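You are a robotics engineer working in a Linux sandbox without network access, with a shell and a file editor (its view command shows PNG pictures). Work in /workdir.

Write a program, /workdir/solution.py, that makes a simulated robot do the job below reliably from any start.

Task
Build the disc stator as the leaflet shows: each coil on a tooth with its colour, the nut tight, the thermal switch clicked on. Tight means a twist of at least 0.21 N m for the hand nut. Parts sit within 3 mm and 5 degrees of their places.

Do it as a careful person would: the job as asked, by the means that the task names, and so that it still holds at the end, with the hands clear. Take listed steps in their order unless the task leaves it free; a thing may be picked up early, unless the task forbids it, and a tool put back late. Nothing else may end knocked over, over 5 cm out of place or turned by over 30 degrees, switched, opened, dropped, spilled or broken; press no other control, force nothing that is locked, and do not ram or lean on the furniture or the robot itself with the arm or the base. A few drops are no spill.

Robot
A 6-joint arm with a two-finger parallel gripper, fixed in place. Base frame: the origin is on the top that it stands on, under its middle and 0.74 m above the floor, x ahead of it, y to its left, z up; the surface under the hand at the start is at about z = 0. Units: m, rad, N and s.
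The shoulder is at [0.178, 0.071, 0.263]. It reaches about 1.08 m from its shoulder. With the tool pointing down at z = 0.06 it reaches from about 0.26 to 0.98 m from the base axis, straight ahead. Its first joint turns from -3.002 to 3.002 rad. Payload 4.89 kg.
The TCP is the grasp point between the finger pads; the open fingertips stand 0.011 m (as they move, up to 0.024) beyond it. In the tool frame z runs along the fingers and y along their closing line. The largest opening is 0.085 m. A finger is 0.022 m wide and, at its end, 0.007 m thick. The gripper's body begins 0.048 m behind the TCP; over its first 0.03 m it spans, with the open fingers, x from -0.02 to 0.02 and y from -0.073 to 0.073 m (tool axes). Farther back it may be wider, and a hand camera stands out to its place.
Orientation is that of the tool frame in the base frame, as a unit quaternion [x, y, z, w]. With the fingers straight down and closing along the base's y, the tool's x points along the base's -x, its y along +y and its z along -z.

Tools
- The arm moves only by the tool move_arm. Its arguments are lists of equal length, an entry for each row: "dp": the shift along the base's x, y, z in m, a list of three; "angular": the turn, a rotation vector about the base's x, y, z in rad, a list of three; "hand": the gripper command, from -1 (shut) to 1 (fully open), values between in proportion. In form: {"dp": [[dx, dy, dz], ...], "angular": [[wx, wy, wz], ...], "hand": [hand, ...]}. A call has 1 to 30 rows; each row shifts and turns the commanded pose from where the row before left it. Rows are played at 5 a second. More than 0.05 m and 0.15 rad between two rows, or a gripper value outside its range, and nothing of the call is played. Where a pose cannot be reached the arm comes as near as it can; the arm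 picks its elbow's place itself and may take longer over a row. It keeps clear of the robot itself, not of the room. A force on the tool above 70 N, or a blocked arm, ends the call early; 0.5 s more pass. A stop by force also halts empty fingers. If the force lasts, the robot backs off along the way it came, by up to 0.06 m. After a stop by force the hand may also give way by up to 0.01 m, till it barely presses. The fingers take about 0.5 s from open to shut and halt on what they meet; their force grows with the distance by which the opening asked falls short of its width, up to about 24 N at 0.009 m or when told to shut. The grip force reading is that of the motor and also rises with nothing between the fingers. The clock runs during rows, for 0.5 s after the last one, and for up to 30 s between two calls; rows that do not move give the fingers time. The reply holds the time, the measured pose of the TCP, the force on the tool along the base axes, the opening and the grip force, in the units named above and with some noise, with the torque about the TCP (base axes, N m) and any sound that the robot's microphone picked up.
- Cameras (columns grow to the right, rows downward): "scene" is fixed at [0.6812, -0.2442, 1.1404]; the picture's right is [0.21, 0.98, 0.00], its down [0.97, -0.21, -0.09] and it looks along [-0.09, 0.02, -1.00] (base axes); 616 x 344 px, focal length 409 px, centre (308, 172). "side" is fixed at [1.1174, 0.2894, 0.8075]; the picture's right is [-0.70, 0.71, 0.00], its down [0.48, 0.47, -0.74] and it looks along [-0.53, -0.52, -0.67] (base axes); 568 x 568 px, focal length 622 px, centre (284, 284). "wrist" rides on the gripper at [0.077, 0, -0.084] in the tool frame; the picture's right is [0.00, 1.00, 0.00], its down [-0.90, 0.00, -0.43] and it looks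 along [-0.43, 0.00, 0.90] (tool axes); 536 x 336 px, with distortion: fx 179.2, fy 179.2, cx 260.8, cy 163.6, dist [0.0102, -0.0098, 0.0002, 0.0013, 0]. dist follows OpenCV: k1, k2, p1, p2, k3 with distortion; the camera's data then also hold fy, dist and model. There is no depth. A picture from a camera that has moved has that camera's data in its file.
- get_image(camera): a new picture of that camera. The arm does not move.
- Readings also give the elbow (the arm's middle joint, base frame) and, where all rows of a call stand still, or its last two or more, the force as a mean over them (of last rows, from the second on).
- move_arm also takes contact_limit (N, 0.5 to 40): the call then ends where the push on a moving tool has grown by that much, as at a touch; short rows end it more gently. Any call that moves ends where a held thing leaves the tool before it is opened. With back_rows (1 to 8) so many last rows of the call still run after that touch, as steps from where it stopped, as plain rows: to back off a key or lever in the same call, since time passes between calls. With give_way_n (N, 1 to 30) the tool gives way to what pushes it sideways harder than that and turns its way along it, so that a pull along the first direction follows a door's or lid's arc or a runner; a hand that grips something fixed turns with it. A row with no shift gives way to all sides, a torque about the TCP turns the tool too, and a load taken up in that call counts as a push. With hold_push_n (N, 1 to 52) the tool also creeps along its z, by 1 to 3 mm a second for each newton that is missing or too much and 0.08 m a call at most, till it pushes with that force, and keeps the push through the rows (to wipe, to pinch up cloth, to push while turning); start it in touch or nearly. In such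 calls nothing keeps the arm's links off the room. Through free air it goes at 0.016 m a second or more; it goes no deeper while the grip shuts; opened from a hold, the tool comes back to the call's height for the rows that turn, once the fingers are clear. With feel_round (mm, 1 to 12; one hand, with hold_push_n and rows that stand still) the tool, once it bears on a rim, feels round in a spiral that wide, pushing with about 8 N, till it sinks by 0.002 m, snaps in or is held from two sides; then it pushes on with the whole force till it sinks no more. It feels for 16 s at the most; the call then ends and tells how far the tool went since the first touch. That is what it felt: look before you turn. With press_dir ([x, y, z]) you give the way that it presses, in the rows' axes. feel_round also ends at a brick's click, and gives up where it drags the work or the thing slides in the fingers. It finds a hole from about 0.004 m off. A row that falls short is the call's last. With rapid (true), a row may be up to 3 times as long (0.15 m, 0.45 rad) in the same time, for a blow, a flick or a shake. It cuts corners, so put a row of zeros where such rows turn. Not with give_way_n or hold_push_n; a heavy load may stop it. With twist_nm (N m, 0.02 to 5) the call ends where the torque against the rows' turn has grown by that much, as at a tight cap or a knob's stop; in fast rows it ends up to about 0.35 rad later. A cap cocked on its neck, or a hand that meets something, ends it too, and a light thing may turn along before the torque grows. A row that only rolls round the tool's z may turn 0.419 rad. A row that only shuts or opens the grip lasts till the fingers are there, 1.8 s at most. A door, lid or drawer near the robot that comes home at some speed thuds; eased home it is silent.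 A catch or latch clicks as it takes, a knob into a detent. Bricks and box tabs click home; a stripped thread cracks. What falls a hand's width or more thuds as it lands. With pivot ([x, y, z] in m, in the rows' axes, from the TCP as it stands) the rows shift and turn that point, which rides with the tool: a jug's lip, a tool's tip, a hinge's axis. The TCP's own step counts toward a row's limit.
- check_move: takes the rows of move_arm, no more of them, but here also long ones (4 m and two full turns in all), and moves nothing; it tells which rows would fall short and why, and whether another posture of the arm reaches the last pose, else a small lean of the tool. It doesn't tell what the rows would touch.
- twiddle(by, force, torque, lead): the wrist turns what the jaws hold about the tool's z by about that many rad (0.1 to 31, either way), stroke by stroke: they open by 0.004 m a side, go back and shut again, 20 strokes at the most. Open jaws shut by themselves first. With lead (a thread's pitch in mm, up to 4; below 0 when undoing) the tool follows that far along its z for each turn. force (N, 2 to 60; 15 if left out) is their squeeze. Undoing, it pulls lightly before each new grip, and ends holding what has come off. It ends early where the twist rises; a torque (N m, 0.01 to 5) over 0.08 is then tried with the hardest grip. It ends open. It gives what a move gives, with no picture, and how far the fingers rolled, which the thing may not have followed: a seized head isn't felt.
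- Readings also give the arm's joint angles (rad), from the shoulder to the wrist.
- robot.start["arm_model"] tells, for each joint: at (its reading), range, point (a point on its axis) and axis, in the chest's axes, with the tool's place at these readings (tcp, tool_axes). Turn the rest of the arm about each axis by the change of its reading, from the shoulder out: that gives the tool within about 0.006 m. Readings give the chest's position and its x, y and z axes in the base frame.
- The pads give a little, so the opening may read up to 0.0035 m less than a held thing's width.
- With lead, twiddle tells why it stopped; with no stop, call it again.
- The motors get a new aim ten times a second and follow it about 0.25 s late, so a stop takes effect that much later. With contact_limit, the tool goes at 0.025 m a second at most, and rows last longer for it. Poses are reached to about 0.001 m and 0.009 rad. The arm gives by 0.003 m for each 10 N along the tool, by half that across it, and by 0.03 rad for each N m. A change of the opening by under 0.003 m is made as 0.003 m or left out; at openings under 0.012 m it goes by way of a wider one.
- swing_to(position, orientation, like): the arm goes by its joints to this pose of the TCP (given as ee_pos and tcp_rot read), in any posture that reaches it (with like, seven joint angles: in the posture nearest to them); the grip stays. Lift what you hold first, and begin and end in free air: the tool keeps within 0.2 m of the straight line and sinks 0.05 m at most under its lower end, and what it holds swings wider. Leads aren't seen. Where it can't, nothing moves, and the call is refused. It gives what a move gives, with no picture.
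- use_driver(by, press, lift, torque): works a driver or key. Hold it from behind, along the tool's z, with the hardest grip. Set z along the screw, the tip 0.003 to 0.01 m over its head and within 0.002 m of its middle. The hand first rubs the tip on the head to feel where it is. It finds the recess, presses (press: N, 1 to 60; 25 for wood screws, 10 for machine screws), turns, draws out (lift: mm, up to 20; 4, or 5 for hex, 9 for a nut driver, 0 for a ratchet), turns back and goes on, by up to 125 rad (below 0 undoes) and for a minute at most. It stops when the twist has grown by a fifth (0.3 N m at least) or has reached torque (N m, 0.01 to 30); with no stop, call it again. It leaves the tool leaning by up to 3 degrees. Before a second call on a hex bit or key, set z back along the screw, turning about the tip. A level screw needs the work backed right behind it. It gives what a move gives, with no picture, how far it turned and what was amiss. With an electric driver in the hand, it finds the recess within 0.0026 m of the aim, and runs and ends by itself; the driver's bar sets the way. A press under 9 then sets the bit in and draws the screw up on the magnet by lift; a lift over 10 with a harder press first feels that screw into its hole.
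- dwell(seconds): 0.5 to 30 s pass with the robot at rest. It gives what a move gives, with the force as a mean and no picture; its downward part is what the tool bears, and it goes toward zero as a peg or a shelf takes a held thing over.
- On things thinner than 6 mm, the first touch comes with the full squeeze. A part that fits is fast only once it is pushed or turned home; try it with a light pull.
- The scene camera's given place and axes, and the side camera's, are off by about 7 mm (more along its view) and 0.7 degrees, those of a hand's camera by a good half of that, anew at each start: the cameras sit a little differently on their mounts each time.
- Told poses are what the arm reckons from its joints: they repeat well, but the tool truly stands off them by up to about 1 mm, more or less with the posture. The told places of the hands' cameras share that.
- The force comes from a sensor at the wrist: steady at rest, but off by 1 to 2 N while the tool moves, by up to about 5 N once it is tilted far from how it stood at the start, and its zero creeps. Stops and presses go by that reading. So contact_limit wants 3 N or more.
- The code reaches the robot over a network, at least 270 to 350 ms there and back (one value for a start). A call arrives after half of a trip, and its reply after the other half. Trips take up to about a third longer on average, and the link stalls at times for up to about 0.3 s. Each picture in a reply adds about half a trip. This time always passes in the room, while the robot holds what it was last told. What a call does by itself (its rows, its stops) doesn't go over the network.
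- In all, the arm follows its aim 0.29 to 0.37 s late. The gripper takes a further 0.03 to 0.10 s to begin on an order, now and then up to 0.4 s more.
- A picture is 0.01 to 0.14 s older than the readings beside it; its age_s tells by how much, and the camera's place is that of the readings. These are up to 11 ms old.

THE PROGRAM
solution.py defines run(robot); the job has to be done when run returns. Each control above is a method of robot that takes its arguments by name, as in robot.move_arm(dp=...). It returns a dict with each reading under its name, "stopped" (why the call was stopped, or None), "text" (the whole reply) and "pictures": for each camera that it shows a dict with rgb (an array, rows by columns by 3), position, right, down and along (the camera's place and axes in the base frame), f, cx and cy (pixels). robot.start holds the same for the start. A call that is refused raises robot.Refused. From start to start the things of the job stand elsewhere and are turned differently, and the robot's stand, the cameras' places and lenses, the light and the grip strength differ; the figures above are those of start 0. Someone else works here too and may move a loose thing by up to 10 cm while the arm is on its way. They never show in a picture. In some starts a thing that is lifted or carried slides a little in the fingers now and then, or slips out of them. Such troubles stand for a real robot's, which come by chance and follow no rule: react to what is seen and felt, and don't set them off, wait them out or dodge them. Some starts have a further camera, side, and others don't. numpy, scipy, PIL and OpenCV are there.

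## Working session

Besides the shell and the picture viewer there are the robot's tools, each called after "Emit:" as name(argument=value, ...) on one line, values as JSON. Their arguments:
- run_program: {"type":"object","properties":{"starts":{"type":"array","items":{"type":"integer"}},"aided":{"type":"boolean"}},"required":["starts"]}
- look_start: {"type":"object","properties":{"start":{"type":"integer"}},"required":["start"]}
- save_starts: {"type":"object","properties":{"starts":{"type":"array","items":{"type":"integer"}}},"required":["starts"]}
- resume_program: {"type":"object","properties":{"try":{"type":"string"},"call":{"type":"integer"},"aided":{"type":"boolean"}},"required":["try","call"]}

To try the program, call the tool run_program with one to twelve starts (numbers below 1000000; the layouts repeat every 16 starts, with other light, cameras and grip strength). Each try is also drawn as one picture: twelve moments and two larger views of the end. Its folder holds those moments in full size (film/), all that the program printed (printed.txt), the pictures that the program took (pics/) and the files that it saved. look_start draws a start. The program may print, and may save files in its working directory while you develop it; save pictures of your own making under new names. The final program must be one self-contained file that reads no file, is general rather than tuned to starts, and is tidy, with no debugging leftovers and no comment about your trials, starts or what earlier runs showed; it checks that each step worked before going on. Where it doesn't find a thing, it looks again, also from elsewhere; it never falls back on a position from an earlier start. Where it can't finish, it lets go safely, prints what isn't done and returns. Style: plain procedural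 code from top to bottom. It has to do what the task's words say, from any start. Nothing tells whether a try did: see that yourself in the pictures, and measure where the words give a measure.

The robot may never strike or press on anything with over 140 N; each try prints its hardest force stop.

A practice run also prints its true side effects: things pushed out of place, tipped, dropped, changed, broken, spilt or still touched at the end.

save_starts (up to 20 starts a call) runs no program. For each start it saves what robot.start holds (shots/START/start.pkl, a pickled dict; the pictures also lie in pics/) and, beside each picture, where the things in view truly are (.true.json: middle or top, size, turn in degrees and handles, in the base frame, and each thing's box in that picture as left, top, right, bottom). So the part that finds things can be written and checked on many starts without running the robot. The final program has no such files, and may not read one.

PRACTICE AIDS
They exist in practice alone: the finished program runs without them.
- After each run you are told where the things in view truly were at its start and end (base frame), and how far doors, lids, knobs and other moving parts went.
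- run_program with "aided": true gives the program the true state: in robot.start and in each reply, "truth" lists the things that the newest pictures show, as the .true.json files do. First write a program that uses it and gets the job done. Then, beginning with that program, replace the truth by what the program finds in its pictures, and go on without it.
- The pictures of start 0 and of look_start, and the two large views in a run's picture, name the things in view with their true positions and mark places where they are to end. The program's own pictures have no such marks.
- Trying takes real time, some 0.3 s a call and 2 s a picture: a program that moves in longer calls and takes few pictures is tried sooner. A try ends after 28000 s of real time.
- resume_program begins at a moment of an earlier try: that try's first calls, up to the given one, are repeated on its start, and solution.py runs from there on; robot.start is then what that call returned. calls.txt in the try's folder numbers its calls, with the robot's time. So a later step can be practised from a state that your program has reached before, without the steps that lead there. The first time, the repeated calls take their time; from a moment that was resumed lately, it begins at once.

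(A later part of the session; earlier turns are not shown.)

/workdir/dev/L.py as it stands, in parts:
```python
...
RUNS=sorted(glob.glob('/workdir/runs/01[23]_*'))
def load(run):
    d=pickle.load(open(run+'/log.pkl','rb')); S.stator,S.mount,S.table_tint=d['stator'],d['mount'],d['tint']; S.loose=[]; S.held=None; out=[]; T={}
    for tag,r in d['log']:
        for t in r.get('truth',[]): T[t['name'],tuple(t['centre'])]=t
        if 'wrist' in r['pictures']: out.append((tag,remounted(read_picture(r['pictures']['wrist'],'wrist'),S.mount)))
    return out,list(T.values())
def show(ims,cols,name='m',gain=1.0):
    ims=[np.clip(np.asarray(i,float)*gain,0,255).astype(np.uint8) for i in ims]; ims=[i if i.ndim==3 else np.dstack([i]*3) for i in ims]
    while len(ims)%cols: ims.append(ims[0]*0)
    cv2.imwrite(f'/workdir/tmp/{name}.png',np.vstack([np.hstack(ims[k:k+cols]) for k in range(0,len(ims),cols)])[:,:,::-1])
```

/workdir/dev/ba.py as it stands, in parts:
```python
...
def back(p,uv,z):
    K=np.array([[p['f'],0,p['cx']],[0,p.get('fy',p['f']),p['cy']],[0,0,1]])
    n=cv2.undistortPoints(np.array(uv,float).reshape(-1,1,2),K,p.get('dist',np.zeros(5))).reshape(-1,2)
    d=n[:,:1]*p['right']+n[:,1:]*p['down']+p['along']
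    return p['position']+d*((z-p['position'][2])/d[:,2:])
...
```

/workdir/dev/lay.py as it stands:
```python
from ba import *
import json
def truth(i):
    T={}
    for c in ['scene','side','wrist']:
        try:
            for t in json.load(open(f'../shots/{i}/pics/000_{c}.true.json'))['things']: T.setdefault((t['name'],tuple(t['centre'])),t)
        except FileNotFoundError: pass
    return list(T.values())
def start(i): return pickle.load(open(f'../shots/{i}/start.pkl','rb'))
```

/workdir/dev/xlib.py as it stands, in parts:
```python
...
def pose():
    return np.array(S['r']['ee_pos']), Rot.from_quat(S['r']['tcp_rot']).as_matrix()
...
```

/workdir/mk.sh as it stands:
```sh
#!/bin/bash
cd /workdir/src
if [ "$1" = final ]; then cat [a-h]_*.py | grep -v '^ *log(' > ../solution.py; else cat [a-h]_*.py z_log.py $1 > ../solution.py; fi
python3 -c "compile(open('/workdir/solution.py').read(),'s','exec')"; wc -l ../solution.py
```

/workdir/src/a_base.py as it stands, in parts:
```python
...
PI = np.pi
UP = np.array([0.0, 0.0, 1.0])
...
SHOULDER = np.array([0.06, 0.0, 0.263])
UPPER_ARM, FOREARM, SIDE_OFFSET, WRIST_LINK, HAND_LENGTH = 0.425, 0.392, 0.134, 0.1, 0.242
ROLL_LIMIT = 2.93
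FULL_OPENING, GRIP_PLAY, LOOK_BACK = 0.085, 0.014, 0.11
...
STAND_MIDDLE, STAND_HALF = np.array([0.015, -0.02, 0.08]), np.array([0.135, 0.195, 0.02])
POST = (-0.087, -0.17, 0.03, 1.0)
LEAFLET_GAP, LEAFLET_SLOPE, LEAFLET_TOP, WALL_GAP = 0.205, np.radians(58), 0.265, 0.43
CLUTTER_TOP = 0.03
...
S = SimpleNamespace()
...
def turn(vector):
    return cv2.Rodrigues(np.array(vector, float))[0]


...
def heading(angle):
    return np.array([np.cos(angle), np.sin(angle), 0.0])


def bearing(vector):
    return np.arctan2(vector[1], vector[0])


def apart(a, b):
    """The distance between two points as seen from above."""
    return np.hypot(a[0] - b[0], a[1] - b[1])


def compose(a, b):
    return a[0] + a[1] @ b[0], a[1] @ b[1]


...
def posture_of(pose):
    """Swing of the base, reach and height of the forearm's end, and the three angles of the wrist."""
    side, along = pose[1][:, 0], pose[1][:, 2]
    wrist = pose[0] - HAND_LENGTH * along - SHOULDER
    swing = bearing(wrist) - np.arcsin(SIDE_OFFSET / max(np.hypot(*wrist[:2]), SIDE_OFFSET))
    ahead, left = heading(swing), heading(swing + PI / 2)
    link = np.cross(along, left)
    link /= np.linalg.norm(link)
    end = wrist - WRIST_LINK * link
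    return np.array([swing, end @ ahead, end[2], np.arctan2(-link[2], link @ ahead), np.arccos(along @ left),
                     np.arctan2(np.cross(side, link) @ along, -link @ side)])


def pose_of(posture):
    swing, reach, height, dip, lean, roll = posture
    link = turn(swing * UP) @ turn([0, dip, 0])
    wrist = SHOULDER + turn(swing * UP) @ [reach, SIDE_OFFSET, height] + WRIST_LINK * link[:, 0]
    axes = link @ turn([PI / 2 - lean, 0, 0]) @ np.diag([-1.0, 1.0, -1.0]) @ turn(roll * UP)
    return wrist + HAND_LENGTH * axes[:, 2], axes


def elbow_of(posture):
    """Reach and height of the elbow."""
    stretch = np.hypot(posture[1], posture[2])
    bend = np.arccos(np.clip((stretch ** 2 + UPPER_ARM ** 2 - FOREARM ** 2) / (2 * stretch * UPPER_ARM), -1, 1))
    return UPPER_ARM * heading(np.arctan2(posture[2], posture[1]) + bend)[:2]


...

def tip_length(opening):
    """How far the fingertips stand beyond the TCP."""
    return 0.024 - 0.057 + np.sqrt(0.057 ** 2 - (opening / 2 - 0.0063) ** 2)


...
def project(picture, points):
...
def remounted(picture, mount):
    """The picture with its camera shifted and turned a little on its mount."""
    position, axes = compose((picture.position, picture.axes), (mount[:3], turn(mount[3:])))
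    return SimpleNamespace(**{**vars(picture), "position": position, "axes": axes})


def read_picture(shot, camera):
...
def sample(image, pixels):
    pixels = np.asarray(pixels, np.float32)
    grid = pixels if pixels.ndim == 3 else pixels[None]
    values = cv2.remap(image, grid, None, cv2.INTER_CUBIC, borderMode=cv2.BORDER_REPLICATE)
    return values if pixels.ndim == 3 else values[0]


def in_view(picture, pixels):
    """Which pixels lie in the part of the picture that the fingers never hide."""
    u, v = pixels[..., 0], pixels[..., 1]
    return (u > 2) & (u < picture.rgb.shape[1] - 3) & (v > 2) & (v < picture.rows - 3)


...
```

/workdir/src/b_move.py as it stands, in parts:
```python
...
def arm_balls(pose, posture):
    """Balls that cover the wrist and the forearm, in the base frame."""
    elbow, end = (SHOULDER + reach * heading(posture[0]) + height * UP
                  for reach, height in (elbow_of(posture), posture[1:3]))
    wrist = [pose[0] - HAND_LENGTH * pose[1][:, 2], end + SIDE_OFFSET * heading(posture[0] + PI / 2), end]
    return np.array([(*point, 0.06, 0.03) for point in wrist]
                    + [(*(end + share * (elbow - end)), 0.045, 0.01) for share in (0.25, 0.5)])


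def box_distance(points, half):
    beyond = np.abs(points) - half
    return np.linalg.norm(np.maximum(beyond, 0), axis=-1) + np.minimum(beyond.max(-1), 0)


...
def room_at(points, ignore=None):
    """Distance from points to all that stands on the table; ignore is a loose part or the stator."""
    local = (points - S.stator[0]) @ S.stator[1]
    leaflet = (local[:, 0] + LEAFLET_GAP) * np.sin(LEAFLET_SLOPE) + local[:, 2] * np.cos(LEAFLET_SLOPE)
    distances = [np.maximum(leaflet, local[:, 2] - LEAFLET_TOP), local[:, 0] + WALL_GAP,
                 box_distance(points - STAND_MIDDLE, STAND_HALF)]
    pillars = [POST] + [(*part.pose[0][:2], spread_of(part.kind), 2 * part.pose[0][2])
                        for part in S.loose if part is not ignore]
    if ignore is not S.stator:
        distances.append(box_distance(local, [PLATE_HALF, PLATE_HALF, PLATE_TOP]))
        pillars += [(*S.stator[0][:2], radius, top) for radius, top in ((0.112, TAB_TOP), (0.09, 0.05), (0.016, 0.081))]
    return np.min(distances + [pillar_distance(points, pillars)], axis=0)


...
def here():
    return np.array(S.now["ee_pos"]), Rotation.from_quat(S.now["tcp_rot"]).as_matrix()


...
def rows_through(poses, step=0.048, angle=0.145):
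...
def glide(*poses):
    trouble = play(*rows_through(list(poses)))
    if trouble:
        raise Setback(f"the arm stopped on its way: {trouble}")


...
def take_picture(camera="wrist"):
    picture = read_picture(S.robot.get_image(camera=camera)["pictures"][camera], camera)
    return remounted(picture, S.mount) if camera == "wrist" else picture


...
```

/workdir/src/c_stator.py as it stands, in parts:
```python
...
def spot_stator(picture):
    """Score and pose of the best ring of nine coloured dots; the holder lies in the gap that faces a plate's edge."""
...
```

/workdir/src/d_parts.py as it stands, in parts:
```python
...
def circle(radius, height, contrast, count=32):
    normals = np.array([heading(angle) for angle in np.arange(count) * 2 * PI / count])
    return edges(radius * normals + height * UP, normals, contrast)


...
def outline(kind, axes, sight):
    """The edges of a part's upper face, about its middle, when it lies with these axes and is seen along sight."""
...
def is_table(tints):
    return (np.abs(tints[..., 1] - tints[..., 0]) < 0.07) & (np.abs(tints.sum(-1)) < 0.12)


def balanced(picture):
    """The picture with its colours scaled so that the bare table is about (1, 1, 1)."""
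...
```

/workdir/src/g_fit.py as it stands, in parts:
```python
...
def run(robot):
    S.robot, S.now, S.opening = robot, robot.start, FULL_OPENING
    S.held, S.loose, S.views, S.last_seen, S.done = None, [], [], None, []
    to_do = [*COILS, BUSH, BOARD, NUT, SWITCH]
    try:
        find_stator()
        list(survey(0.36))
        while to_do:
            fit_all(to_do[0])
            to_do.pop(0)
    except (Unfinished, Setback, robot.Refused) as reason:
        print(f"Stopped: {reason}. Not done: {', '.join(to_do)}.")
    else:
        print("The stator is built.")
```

```bash
cd /workdir/runs/016_start9; grep -v ' seated' log.txt | cut -c1-230; grep seated log.txt | tail -8
```

```text
36 c26 p9 parts ((red co [0.2371 -0.2286 0.012] 1) (connec [0.2992 -0.326 0.009] 1) (hand n [0.3922 -0.4133 0.008] 0.9))
43 c29 p10 parts ((red co [0.2371 -0.2286 0.012] 1) (connec [0.2992 -0.326 0.009] 1) (hand n [0.3922 -0.4133 0.008] 0.9) (blue c [0.1699 -0.4972 0.012] 0.95) (blue c [0.4963 -0.4229 0.012] 0.95))
51 c32 p11 parts ((connec [0.2992 -0.326 0.009] 1) (yellow [0.7053 -0.3658 0.012] 0.8) (blue c [0.4969 -0.4224 0.012] 1) (centre [0.6221 -0.4223 0.012] 1) (hand n [0.3945 -0.4144 0.008] 0.94))
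58 c35 p12 parts ((yellow [0.7053 -0.3658 0.012] 0.8) (centre [0.6221 -0.4223 0.012] 1) (therma [0.7938 -0.2414 0.0073] 1))
65 c38 p13 parts ((yellow [0.7053 -0.3658 0.012] 0.8) (red co [0.6862 -0.158 0.012] 0.94) (red co [0.5225 -0.1103 0.012] 0.82) (yellow [0.7804 -0.1546 0.012] 0.81) (blue c [0.9206 -0.2565 0.012] 1) (therma [0.7935 -0.2424 0.0073] 
72 c41 p14 parts ((red co [0.2371 -0.2286 0.012] 1) (connec [0.2992 -0.326 0.009] 1) (blue c [0.4969 -0.4224 0.012] 1) (centre [0.6221 -0.4223 0.012] 1) (hand n [0.3945 -0.4144 0.008] 0.94) (red co [0.6862 -0.158 0.012] 0.94) (yel
84 c49 p16 follow red coil [0.5224 -0.1106 0.012] [-0.0004 0.0008 0.] -0.008752 1
91 c52 p16 grip red coil 0.0441 [0. -0.0003 0.0004]
91 c53 p17 held red coil [-0.1756 -0.503 0.] [-0. 0. 0.0059] 0.4
98 c56 p18 held red coil [-3.10 -0.90 2.71] [-0. -0.086 -0.007] 0.4375
102 c58 p18 slide red coil [0.32 -0.50 24.08] (-0.4 0.4 1)
108 c60 p18 slide again red coil [3.02 -1.00 -2.92] (-0.4 0.3 0.6)
119 c70 p20 follow red coil [0.6855 -0.1582 0.012] [-0.0007 -0.0002 0.] -0.006088 1
126 c74 p20 grip red coil 0.0441 [0.0008 -0.0001 0.0001]
126 c75 p21 held red coil [-0.2065 -0.0012 0.] [0. 0. -0.0007] 0.6375
136 c79 p22 held red coil [-0.75 0.12 6.46] [0. -0.0103 0.0043] 0.7375
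141 c81 p22 slide red coil [-0.3917 -0.3105 -0.6577] (0.1 -0.1 1.1)
146 c87 p23 shift red coil [0.2371 -0.2286 0.012] 0.02368 0.1745 0.044
151 c90 p24 follow red coil [0.2377 -0.2283 0.012] [0.0006 0.0003 0.] 0.01303 1
159 c94 p24 grip red coil 0.0441 [-0.0006 0.0004 -0.0001]
159 c95 p25 held red coil [-0.7189 -0.5901 0.] [0. -0. 0.0149] 0.625
167 c99 p25 down red coil [0.16 -0.3145 0.012] 0.008321 [-0.0006 -0.0001 -0.0001]
173 c106 p26 follow red coil [0.1598 -0.3145 0.012] [-0.0002 -0.0001 0.] -0.003634 1
180 c109 p26 grip red coil 0.0441 [-0. -0.0004 -0.0002]
180 c110 p27 held red coil [-0.3152 -0.2736 0.] [0. -0. -0.0025] 0.65
190 c114 p28 held red coil [-1.34 -0.13 1.39] [0. -0.0398 -0.0085] 0.575
195 c117 p28 slide red coil [-0.63 0.34 24.41] (-0.8 0.8 0.7)
201 c119 p28 slide again red coil [-0.43 1.74 -1.69] (-0.3 0.6 0.8)
213 c130 p31 parts ((connec [0.2992 -0.326 0.009] 1) (blue c [0.1699 -0.4972 0.012] 0.95))
229 c134 p32 parts ((connec [0.2992 -0.326 0.009] 1) (blue c [0.1698 -0.4976 0.012] 0.96))
239 c137 p33 parts ((connec [0.2992 -0.326 0.009] 1) (blue c [0.1698 -0.4976 0.012] 0.96))
248 c140 p34 parts ((blue c [0.1698 -0.4976 0.012] 0.96) (connec [0.2999 -0.3266 0.009] 0.86))
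263 c144 p35 parts ((hand n [0.3945 -0.4144 0.008] 0.94) (connec [0.2999 -0.3266 0.009] 0.86))
270 c147 p36 parts ((blue c [0.4969 -0.4224 0.012] 1) (blue c [0.1698 -0.4976 0.012] 0.96) (connec [0.2999 -0.3266 0.009] 0.86) (hand n [0.3931 -0.4143 0.008] 0.96))
277 c150 p37 parts ((blue c [0.4969 -0.4224 0.012] 1) (yellow [0.7043 -0.3649 0.012] 0.98) (connec [0.2999 -0.3266 0.009] 0.86) (hand n [0.3931 -0.4143 0.008] 0.96) (centre [0.6223 -0.4221 0.012] 1))
285 c153 p38 parts ((yellow [0.7043 -0.3649 0.012] 0.98) (centre [0.6223 -0.4221 0.012] 1) (blue c [0.921 -0.2571 0.012] 0.99) (hand n [0.787 -0.1731 0.008] 0.62) (therma [0.7931 -0.2421 0.0073] 1))
292 c156 p39 parts ((yellow [0.7043 -0.3649 0.012] 0.98) (yellow [0.7807 -0.154 0.012] 0.84) (blue c [0.9208 -0.256 0.012] 0.99) (therma [0.7931 -0.2421 0.0073] 1.2))
300 c159 p40 parts ((blue c [0.4969 -0.4224 0.012] 1) (yellow [0.7043 -0.3649 0.012] 0.98) (connec [0.2999 -0.3266 0.009] 0.86) (hand n [0.3931 -0.4143 0.008] 0.96) (centre [0.6223 -0.4221 0.012] 1) (yellow [0.7807 -0.154 0.012] 0
309 c162 p41 parts ()
316 c165 p42 parts ((yellow [0.7797 -0.1545 0.012] 0.98))
325 c168 p43 parts ()
333 c171 p44 parts ((yellow [0.4133 -0.0762 0.012] 0.98))
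343 c176 p45 follow yellow coil [0.7053 -0.3654 0.012] [0.0011 -0.0005 0.] -0.004224 1
352 c181 p45 grip yellow coil 0.0441 [-0.0005 -0.0006 -0.0004]
352 c182 p46 held yellow coil [0.6803 -0.5759 0.] [-0. 0. 0.0114] 0.675
359 c185 p47 held yellow coil [-1.168 0.326 0.7016] [0. -0.0193 -0.0026] 0.55
365 c188 p47 slide yellow coil [0.4445 -0.8989 -0.5035] (0.3 0.1 1.3)
378 c198 p49 follow yellow coil [0.4131 -0.0756 0.012] [-0.0002 0.0006 0.] -0.01942 1
387 c203 p49 grip yellow coil 0.0441 [-0.0002 -0.0003 0.0004]
387 c204 p50 held yellow coil [0.0415 -0.4601 0.] [0. -0. 0.0096] 0.6875
388 c206 p50 !! stopped in row 1: the held thing left the tool; the commanded pose is now the measured one () [0.413 -0.0757 0.0944]
389 c206 p50 SETBACK the yellow coil slipped out of the fingers
396 c212 p52 parts ((yellow [0.3879 -0.0578 0.012] 0.86))
405 c217 p53 follow yellow coil [0.3874 -0.0584 0.012] [-0.0004 -0.0006 0.] -0.007387 0.9875
411 c220 p53 grip yellow coil 0.0441 [0.0001 0.0003 0.0003]
411 c221 p54 held yellow coil [-0.177 0.1045 0.] [0. 0. 0.0019] 0.6125
416 c224 p55 held yellow coil [-0.6269 -0.7091 0.7523] [-0. -0.0213 0.0018] 0.8875
422 c227 p55 slide yellow coil [-0.26 -0.64 -1.26] (0.1 -0.3 0.7)
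433 c237 p57 follow yellow coil [0.78 -0.1546 0.012] [0.0002 -0.0001 0.] -0.005991 0.9875
439 c240 p57 grip yellow coil 0.0441 [-0.0002 -0.0008 0.0001]
439 c241 p58 held yellow coil [0.4849 -0.0342 0.] [0. 0. -0.0046] 0.6
447 c244 p59 held yellow coil [1.178 -0.6226 -0.8625] [0. 0.0136 0.0154] 0.6125
452 c247 p59 slide yellow coil [0.61 0.43 26.27] (-0.3 0.9 0)
458 c249 p59 slide again yellow coil [0.51 1.43 0.77] (-0.2 0.3 1)
470 c262 p62 follow blue coil [0.4966 -0.4225 0.012] [-0.0003 -0.0001 0.] 0.00362 0.9875
479 c267 p62 grip blue coil 0.0441 [0.0001 0.0002 0.0001]
479 c268 p63 held blue coil [0.1139 -0.0074 0.] [0. -0. 0.0116] 0.8375
483 c271 p64 held blue coil [-0.5285 0.1337 0.3078] [-0. -0.0254 0.0038] 0.575
489 c274 p64 slide blue coil [0.0133 0.3416 -0.2077] (-0.3 -0.5 0.7)
500 c284 p66 follow blue coil [0.921 -0.2567 0.012] [0.0002 -0.0007 0.] -0.003122 0.975
507 c287 p66 grip blue coil 0.0441 [0.0004 -0.0003 0.0008]
507 c288 p67 held blue coil [0.1422 -0.4271 0.] [0. -0. 0.0114] 0.725
514 c291 p68 held blue coil [-0.97 0.32 1.48] [0. -0.0213 0.0108] 0.5625
518 c293 p68 slide blue coil [0.47 0.22 -1.28] (0.3 0 0.5)
465 c257 p61 seated blue coil [4.13 6.17 0.00] 0.25 0 [-0.0325 0.079]
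465 c257 p61 seated blue coil [-3.97 0.72 0.00] 0.25 0 [-0.0318 0.0815]
494 c279 p65 seated blue coil [1.83 -1.74 0.00] 0.25 0 [-0.0417 0.0893]
494 c279 p65 seated blue coil [4.22 6.07 0.00] 0.2375 0 [-0.034 0.0758]
494 c279 p65 seated blue coil [-0.0438 0.4602 0.] 0.95 1 [-0.2969 0.5638]
523 c298 p69 seated blue coil [0.86 -3.70 0.00] 0.25 0 [-0.041 0.0894]
523 c298 p69 seated blue coil [0.0297 0.4342 0.] 1 1 [-0.286 0.5498]
523 c298 p69 seated blue coil [0.5191 -0.1046 0.] 0.975 1 [-0.2653 0.5454]
```

View /workdir/runs/016_start9/film.png

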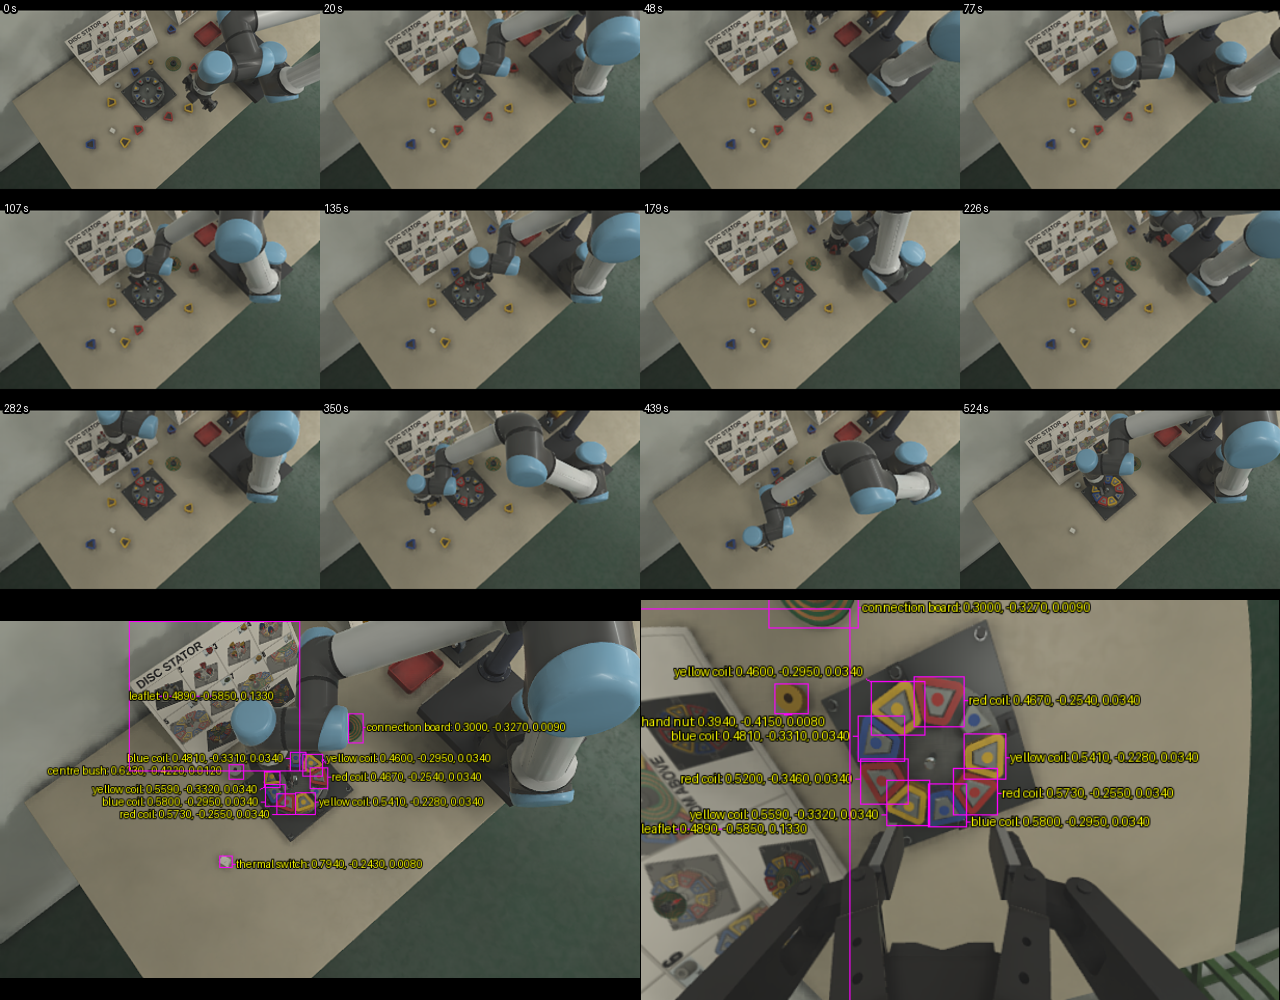

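```bash
cd /workdir/dev; cat >> L.py <<'E'
def rec(run):
    d=pickle.load(open(glob.glob(f'/workdir/runs/{run}*')[0]+'/rec.pkl','rb')); S.stator,S.mount,S.table_tint,S.colours=d['stator'],d['mount'],d['tint'],d['colours']; S.loose=[]; S.held=None; S.views=[]
    for r in d['rec']:
        cam=list(r['pic'])[0]; r['p']=read_picture(r['pic'][cam],cam)
        if cam=='wrist': r['p']=remounted(r['p'],S.mount)
        r['tool']=(np.array(r['now']['ee_pos']),Rotation.from_quat(r['now']['tcp_rot']).as_matrix())
    return d['rec']
def crop(p,centre,half=55,z=3,marks=(),gain=1.3):
    u=project(p,centre).round().astype(int); im=cv2.getRectSubPix(p.rgb*gain,(2*half+1,2*half+1),(float(u[0]),float(u[1]))); im=cv2.resize(im,None,fx=z,fy=z,interpolation=cv2.INTER_CUBIC)
    for pts,col in marks:
        for q in (project(p,pts)-u+half+0.5)*z-0.5: cv2.circle(im,(int(round(q[0])),int(round(q[1]))),1,col,-1)
    return im
E
cat > t4.py <<'E'
from L import *
R=rec(sys.argv[1]); ims=[]
for j in map(int,sys.argv[2:]):
    r=R[j]; h=r['held']; pose=compose(r['tool'],h['pose'])
    t=min([t for t in r['truth'] if t['name']==h['kind']],key=lambda t:apart(t['centre'],pose[0]))
    print(j,(np.array(t['centre'])-pose[0])@r['tool'][1]*1000,{k:v for k,v in t.items() if k not in('box','name','centre','size')})
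    ims.append(crop(r['p'],pose[0],marks=[(pose[0]+outline(h['kind'],pose[1],-UP)[::2,:3],(0,255,0))]))
show(ims,4)
E
python3 t4.py 016 17 18 21 22 27 28 58 59
python3 - <<'E'
from lay import *
import L
for i in range(16):
    T=truth(i); lf=[t for t in T if t['name']=='leaflet']
    d=start(i); best=max((L.spot_stator(L.read_picture(d['pictures'][c],c)) for c in d['pictures']),key=lambda s:s[0]); c,A=best[1]
    loc=np.array([(np.array(t['centre'])-c)@A for t in T if t['name']!='leaflet'])
    print(i,[(((np.array(t['centre'])-c)@A).round(3),t['size'],round(t['yaw']-np.degrees(L.bearing(A[:,0])),1)) for t in lf],'x',loc[:,0].min().round(2),loc[:,0].max().round(2),'y',loc[:,1].min().round(2),loc[:,1].max().round(2), [tuple(l[:2].round(2).tolist()) for l in loc if l[0]<-0.15])
E
```

```text
17 [ 0.085  0.388 -0.   ] {'yaw': 40.0, 'tilt': 0, 'foot_top_z': [0.0, 0.024]}
18 [ 0.298 -0.325 -0.397] {'yaw': -90.0, 'tilt': 0, 'foot_top_z': [0.061, 0.085]}
21 [0.473 0.074 0.004] {'yaw': -23.0, 'tilt': 0, 'foot_top_z': [0.0, 0.024]}
22 [0.308 0.539 5.603] {'yaw': 150.0, 'tilt': 0, 'foot_top_z': [0.055, 0.079]}
27 [-0.259  0.382 -0.003] {'yaw': 144.0, 'tilt': 0, 'foot_top_z': [0.0, 0.024]}
28 [ 0.699  0.612 -1.205] {'yaw': 30.0, 'tilt': 0, 'foot_top_z': [0.062, 0.086]}
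58 [0.086 0.358 0.001] {'yaw': 105.0, 'tilt': 0, 'foot_top_z': [0.0, 0.024]}
59 [ 0.219  0.542 -0.1  ] {'yaw': -50.0, 'tilt': 0, 'foot_top_z': [0.062, 0.086]}
0 [(array([-0.021, -0.32 ,  0.133]), [0.42, 0.193, 0.265], np.float64(-187.0))] x -0.31 0.4 y -0.21 0.2 [(-0.2, 0.06), (-0.18, -0.12), (-0.31, -0.1)]
1 [(array([-0.054,  0.299,  0.133]), [0.42, 0.193, 0.265], np.float64(-349.0))] x -0.43 0.35 y -0.19 0.16 [(-0.18, 0.12), (-0.34, 0.05), (-0.19, -0.02), (-0.22, -0.19), (-0.43, -0.14), (-0.25, 0.05), (-0.31, -0.05)]
2 [] x -0.18 0.21 y -0.43 0.34 [(-0.17, -0.43), (-0.18, 0.33)]
3 [] x -0.37 0.46 y -0.21 0.23 [(-0.37, -0.06), (-0.18, 0.09), (-0.22, -0.05)]
4 [] x -0.35 0.3 y -0.17 0.25 [(-0.24, 0.05), (-0.17, 0.2), (-0.35, 0.0), (-0.26, -0.03)]
5 [(array([-0.307, -0.053,  0.133]), [0.42, 0.193, 0.265], np.float64(-271.0))] x -0.22 0.18 y -0.43 0.32 [(-0.15, -0.0), (-0.22, 0.28)]
6 [(array([-0.078,  0.304,  0.133]), [0.42, 0.193, 0.265], np.float64(5.0))] x -0.48 0.32 y -0.21 0.2 [(-0.48, -0.08), (-0.2, -0.1), (-0.33, 0.02), (-0.18, -0.03), (-0.31, -0.17), (-0.32, 0.12), (-0.21, 0.15)]
7 [] x -0.18 0.25 y -0.44 0.34 [(-0.18, 0.34)]
8 [(array([-0.313,  0.022,  0.133]), [0.42, 0.193, 0.265], np.float64(-270.0))] x -0.24 0.24 y -0.4 0.38 [(-0.15, -0.0), (-0.2, 0.36), (-0.24, -0.3)]
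9 [] x -0.22 0.21 y -0.4 0.34 [(-0.22, 0.34)]
10 [(array([-0.018, -0.319,  0.133]), [0.42, 0.193, 0.265], np.float64(170.0))] x -0.33 0.4 y -0.16 0.21 [(-0.26, 0.06), (-0.33, -0.16), (-0.24, 0.16)]
11 [] x -0.21 0.17 y -0.43 0.33 [(-0.16, 0.04), (-0.16, -0.14), (-0.19, -0.43), (-0.18, 0.33), (-0.21, 0.25), (-0.18, -0.25)]
12 [] x -0.16 0.17 y -0.44 0.31 [(-0.15, 0.06), (-0.16, -0.33)]
13 [(array([-0.316,  0.012,  0.133]), [0.42, 0.193, 0.265], np.float64(92.0))] x -0.17 0.23 y -0.42 0.32 [(-0.17, -0.34), (-0.15, 0.17)]
14 [(array([-0.304, -0.008,  0.133]), [0.42, 0.193, 0.265], np.float64(85.0))] x -0.14 0.2 y -0.35 0.36 []
15 [(array([-0.314, -0.03 ,  0.133]), [0.42, 0.193, 0.265], np.float64(-265.0))] x -0.17 0.24 y -0.42 0.36 [(-0.17, 0.29), (-0.16, 0.02), (-0.16, -0.08)]
```

View /workdir/tmp/m.png

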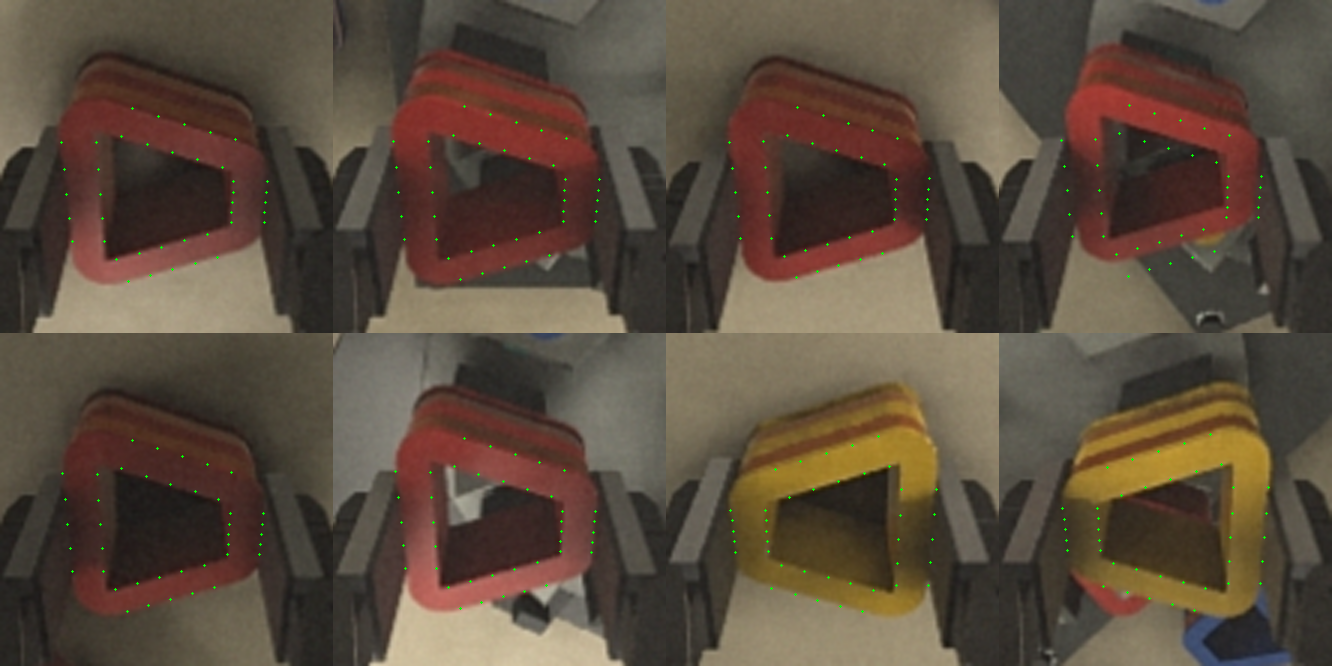

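```bash
cd /workdir/dev; cat > t5.py <<'E'
from L import *
ims=[]
for run in RUNS[:8]:
    P,T=load(run); V=[balanced(p) for tag,p in P if tag=='survey']
    xs=np.arange(0.3,-0.5,-0.005); ys=np.arange(-0.8,0.8,0.005)
    g=np.stack(np.meshgrid(xs,ys,indexing='ij'),-1); pts=S.stator[0]+g@S.stator[1].T[:2]
    seen=0;bare=0
    for v in V:
        px=project(v,pts); ok=in_view(v,px)&((pts-v.position)@v.axes[:,2]>0.05)&(np.linalg.norm(pts-v.position,axis=2)<0.6); seen=seen+ok; bare=bare+(ok&is_table(sample(v.tints,px)))
    im=np.zeros(g.shape[:2]+(3,)); im[...,1]=255*bare/np.maximum(seen,1); im[...,2]=120*(seen==0); im[...,0]=255*(bare>0)
    ims.append(cv2.resize(im[::-1],None,fx=2,fy=1.5,interpolation=cv2.INTER_NEAREST))
show(ims,2)
E
python3 t5.py
```

```text
(no output)
```

View /workdir/tmp/m.png

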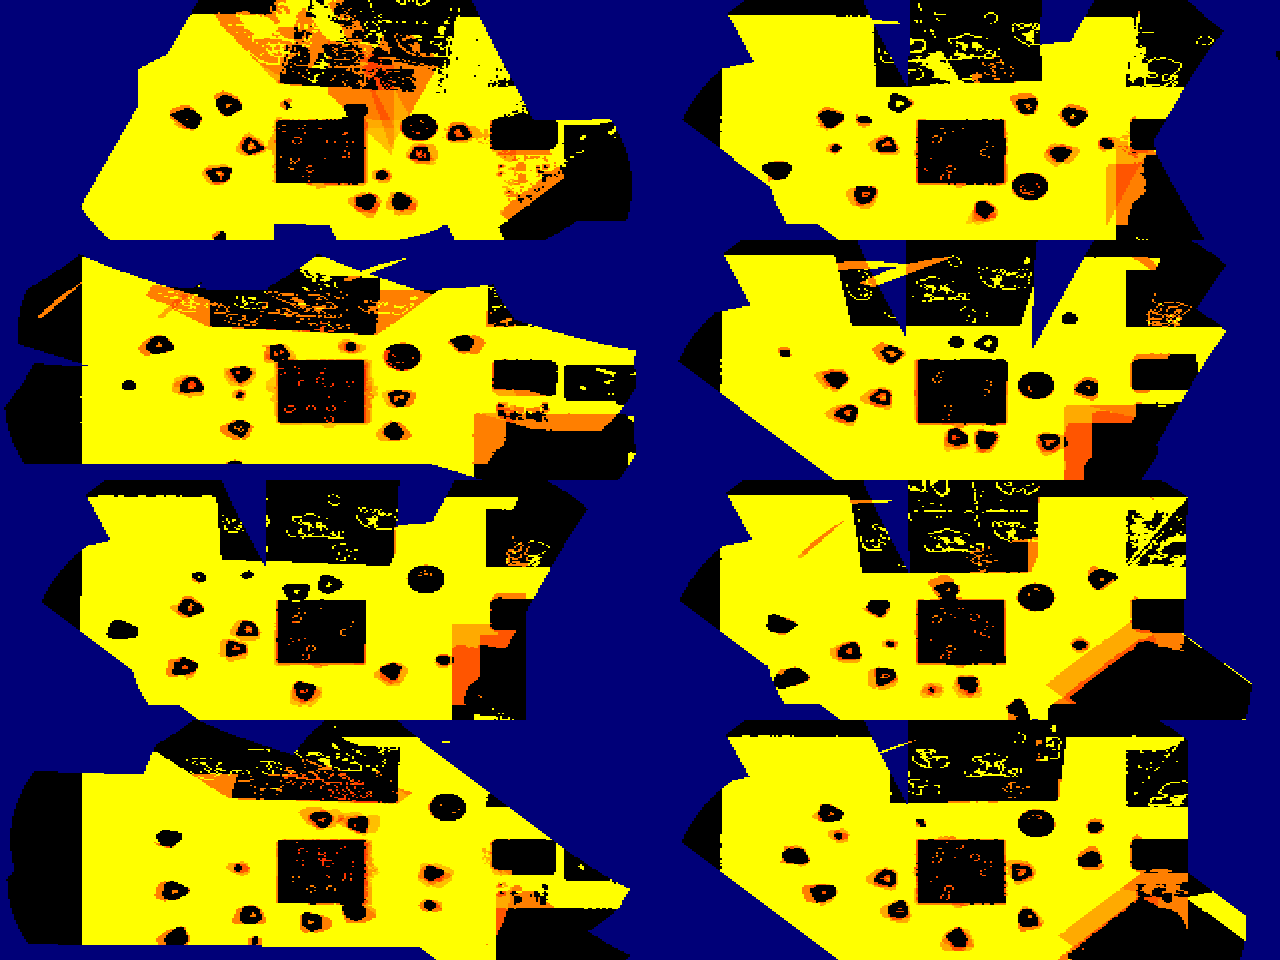

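```bash
cd /workdir/src; python3 - <<'E'
s=open('a_base.py').read()
s=s.replace("LEAFLET_GAP, LEAFLET_SLOPE, LEAFLET_TOP, WALL_GAP = 0.205, np.radians(58), 0.265, 0.43","LEAFLET_GAP, LEAFLET_SLOPE, LEAFLET_TOP, WALL_GAP = 0.2, np.radians(58), 0.265, 0.44\nLEAFLET_MIDDLES, LEAFLET_HALF = np.array([-0.012, 0.65]), 0.25")
s=s.replace('''    """Swing of the base, reach and height of the forearm's end, and the three angles of the wrist."""''','''    """Swing of the base, reach and height of the forearm's end, and the three angles of the wrist.

    S.wrist is 1 while the wrist stands ahead of the forearm's end, and -1 while it is folded back.
    """''')
s=s.replace('''    link /= np.linalg.norm(link)
    end = wrist - WRIST_LINK * link
    return np.array([swing, end @ ahead, end[2], np.arctan2(-link[2], link @ ahead), np.arccos(along @ left),
''','''    link /= np.linalg.norm(link)
    dip = np.arctan2(-link[2], link @ ahead) + (1 - S.wrist) * PI / 2
    link *= S.wrist
    end = wrist - WRIST_LINK * link
    return np.array([swing, end @ ahead, end[2], dip, S.wrist * np.arccos(along @ left),
''')
a=s.index('def elbow_of'); b=s.index('def tip_length')
s=s[:a]+'''def joints_of(posture):
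    """The joint angles, as the robot reads them."""
    swing, reach, height, dip, lean, roll = posture
    stretch = reach ** 2 + height ** 2 - UPPER_ARM ** 2 - FOREARM ** 2
    elbow = np.arccos(np.clip(stretch / (2 * UPPER_ARM * FOREARM), -1, 1))
    shoulder = np.arctan2(reach, height) - np.arctan2(FOREARM * np.sin(elbow), UPPER_ARM + FOREARM * np.cos(elbow))
    return np.array([swing, shoulder, 0.0, elbow, shoulder + elbow - dip, lean, roll])


def reach_to_spare(posture):
    """How far the posture is from the arm's limits and the forearm from the post; below zero it is out of reach."""
    stretch, joints = np.hypot(posture[1], posture[2]), joints_of(posture)
    ahead, left, _ = (np.array(POST[:3]) - SHOULDER) @ turn(posture[0] * UP)
    post = np.hypot(max(min(UPPER_ARM * np.sin(joints[1]), posture[1]) - ahead, 0), min(left, 0))
    return min(stretch - 0.16, 0.805 - stretch, posture[1] - 0.08, post - 0.082,
               0.2 * (ROLL_LIMIT - abs(joints[6])), 0.2 * (joints[4] + FOLD_LIMIT))


'''+s[b:]
s=s.replace("ROLL_LIMIT = 2.93","ROLL_LIMIT, FOLD_LIMIT = 2.93, 1.1")
open('a_base.py','w').write(s)
s=open('b_move.py').read()
s=s.replace('''    elbow, end = (SHOULDER + reach * heading(posture[0]) + height * UP
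                  for reach, height in (elbow_of(posture), posture[1:3]))
''','''    ahead, shoulder = heading(posture[0]), joints_of(posture)[1]
    elbow = SHOULDER + UPPER_ARM * (np.sin(shoulder) * ahead + np.cos(shoulder) * UP)
    end = SHOULDER + posture[1] * ahead + posture[2] * UP
''')
s=s.replace('''    leaflet = (local[:, 0] + LEAFLET_GAP) * np.sin(LEAFLET_SLOPE) + local[:, 2] * np.cos(LEAFLET_SLOPE)
    distances = [np.maximum(leaflet, local[:, 2] - LEAFLET_TOP), local[:, 0] + WALL_GAP,
                 box_distance(points - STAND_MIDDLE, STAND_HALF)]
''','''    face = (local[:, 0] + LEAFLET_GAP) * np.sin(LEAFLET_SLOPE) + local[:, 2] * np.cos(LEAFLET_SLOPE)
    side = np.abs(local[:, 1:2] - LEAFLET_MIDDLES).min(1) - LEAFLET_HALF
    leaflet = np.max([face, side, local[:, 2] - LEAFLET_TOP], axis=0)
    if ignore is not None and ignore is not S.stator:
        leaflet = np.maximum(leaflet, 0.06 - np.linalg.norm(points - ignore.pose[0], axis=1))
    distances = [leaflet, local[:, 0] + WALL_GAP, box_distance(points - STAND_MIDDLE, STAND_HALF)]
''')
open('b_move.py','w').write(s)
s=open('g_fit.py').read()
s=s.replace("S.robot, S.now, S.opening = robot, robot.start, FULL_OPENING","S.robot, S.now, S.opening, S.wrist = robot, robot.start, FULL_OPENING, 1")
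open('g_fit.py','w').write(s)
E
sed -i 's/^def load(run):/S.wrist=1\ndef load(run):/' ../dev/L.py
cat > z_x.py <<'E'
def run(robot):
    S.robot, S.now, S.held, S.loose, S.opening, S.wrist = robot, robot.start, None, [], FULL_OPENING, 1
    S.mount=np.zeros(6)
    def jgo(c):
        c0=posture_of(here()); glide(*[pose_of(c0+(np.array(c)-c0)*t) for t in np.linspace(0,1,15)[1:]]); print('at',S.now['joint angles'],joints_of(c))
    def swing(c):
        p,R=pose_of(c)
        try:
            t=S.now['clock']; S.now=robot.swing_to(position=p.tolist(),orientation=Rotation.from_matrix(R).as_quat().tolist(),like=joints_of(c).tolist()); print('swung',S.now['clock']-t,S.now['joint angles'],joints_of(c),S.now['stopped'])
        except robot.Refused as e: print('refused',e)
        S.wrist=np.sign(S.now['joint angles'][5])
    jgo([-0.9,0.42,0.1,0,PI/2,0])
    swing([-0.9,0.62,0.05,PI,-PI/2,0.0])
    if S.wrist>0:
        jgo([-0.9,0.45,0.05,0,0.45,0]); swing([-0.9,0.6,0.05,PI,-0.45,0])
    if S.wrist>0:
        jgo([-0.9,0.5,0.05,1.2,0.3,0]); swing([-0.9,0.5,0.05,1.2,-0.3,0])
    jgo([-1.3,0.58,0.08,PI,-PI/2,0.3]); take_picture('scene')
    def ask(*poses):
        sh,tu=rows_through(list(poses),2,2); return robot.check_move(dp=np.array(sh).tolist(),angular=np.array(tu).tolist(),hand=[1]*len(sh)).get('would fall short')
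    for lean in (0.3,0.5,0.8,1.0,-0.5):
        print(lean,[(u,bool(ask(pose_of([-1.3,u,0.0,PI,-PI/2+lean,0.3])))) for u in (0.3,0.4,0.5,0.6,0.7)])
    jgo([-0.9,0.62,0.05,PI,-PI/2,0.0]); swing([-0.9,0.42,0.1,0,PI/2,0])
E
../mk.sh z_x.py
```

```text
1174 ../solution.py
```

Emit:
run_program(starts=[23], aided=true)

```text
start 23: the program ran to its end; ended at 31 s after 31 calls; force stops 0; side effects: none; picture: runs/017_start23/film.png
truly, at the start (base frame, m): red coil middle [0.253, -0.217, 0.012], turned 159.0 degrees; yellow coil middle [0.413, -0.644, 0.012], turned 147.0 degrees; blue coil middle [0.262, -0.697, 0.012], turned 114.0 degrees; red coil middle [0.568, -0.677, 0.012], turned 180.0 degrees; yellow coil middle [0.407, -0.525, 0.012], turned -38.0 degrees; blue coil middle [0.281, -0.361, 0.012], turned -134.0 degrees; red coil middle [0.47, -0.819, 0.012], turned -159.0 degrees; yellow coil middle [-0.195, -0.375, 0.012], turned 89.0 degrees; blue coil middle [0.092, -0.61, 0.012], turned 2.0 degrees; centre bush middle [0.351, -0.419, 0.012], turned 35.0 degrees; connection board middle [-0.042, -0.442, 0.009], turned -131.0 degrees; hand nut middle [-0.006, -0.255, 0.008], turned -130.0 degrees; thermal switch middle [0.323, -0.589, 0.008], turned -143.0 degrees; leaflet middle [-0.006, -0.724, 0.133], turned 135.0 degrees
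truly, at the end (base frame, m): red coil middle [0.253, -0.217, 0.012], turned 159.0 degrees; yellow coil middle [0.413, -0.644, 0.012], turned 147.0 degrees; blue coil middle [0.262, -0.697, 0.012], turned 114.0 degrees; red coil middle [0.568, -0.677, 0.012], turned 180.0 degrees; yellow coil middle [0.407, -0.525, 0.012], turned -38.0 degrees; blue coil middle [0.281, -0.361, 0.012], turned -134.0 degrees; red coil middle [0.47, -0.819, 0.012], turned -159.0 degrees; yellow coil middle [-0.195, -0.375, 0.012], turned 89.0 degrees; blue coil middle [0.092, -0.61, 0.012], turned 2.0 degrees; centre bush middle [0.351, -0.419, 0.012], turned 35.0 degrees; connection board middle [-0.042, -0.442, 0.009], turned -131.0 degrees; hand nut middle [-0.006, -0.255, 0.008], turned -130.0 degrees; thermal switch middle [0.323, -0.589, 0.008], turned -143.0 degrees
at [-0.899, 0.387, 0.0, 2.03, 2.416, 1.574, 0.005] [-0.9     0.3867  0.      2.0307  2.4174  1.5708  0.    ]
swung 4.8999999999999995 [-0.899, 0.817, 0.0, 1.414, -0.909, -1.574, 0.005] [-0.9     0.8186  0.      1.4122 -0.9107 -1.5708  0.    ] None
at [-1.299, 0.703, 0.0, 1.541, -0.899, -1.571, 0.297] [-1.3     0.7005  0.      1.5453 -0.8959 -1.5708  0.3   ]
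0.3 [(0.3, False), (0.4, False), (0.5, False), (0.6, False), (0.7, False)]
0.5 [(0.3, False), (0.4, False), (0.5, False), (0.6, False), (0.7, False)]
0.8 [(0.3, False), (0.4, False), (0.5, False), (0.6, False), (0.7, False)]
1.0 [(0.3, False), (0.4, False), (0.5, False), (0.6, False), (0.7, False)]
-0.5 [(0.3, True), (0.4, False), (0.5, False), (0.6, False), (0.7, False)]
at [-0.901, 0.82, 0.0, 1.408, -0.915, -1.571, 0.002] [-0.9     0.8186  0.      1.4122 -0.9107 -1.5708  0.    ]
swung 5.299999999999997 [-0.902, 0.387, 0.0, 2.03, 2.416, 1.567, -0.003] [-0.9     0.3867  0.      2.0307  2.4174  1.5708  0.    ] None
```

```bash
cd /workdir; python3 -c "
import cv2
a=cv2.imread('runs/017_start23/film.png'); print(a.shape); cv2.imwrite('tmp/m.png',a[:600])"; cat runs/017_start23/calls.txt | head -5 | cut -c1-200
```

```text
(1000, 1280, 3)
1 3.7 s move_arm
2 8.6 s swing_to
3 12.3 s move_arm
4 12.7 s get_image
5 13.2 s check_move
```

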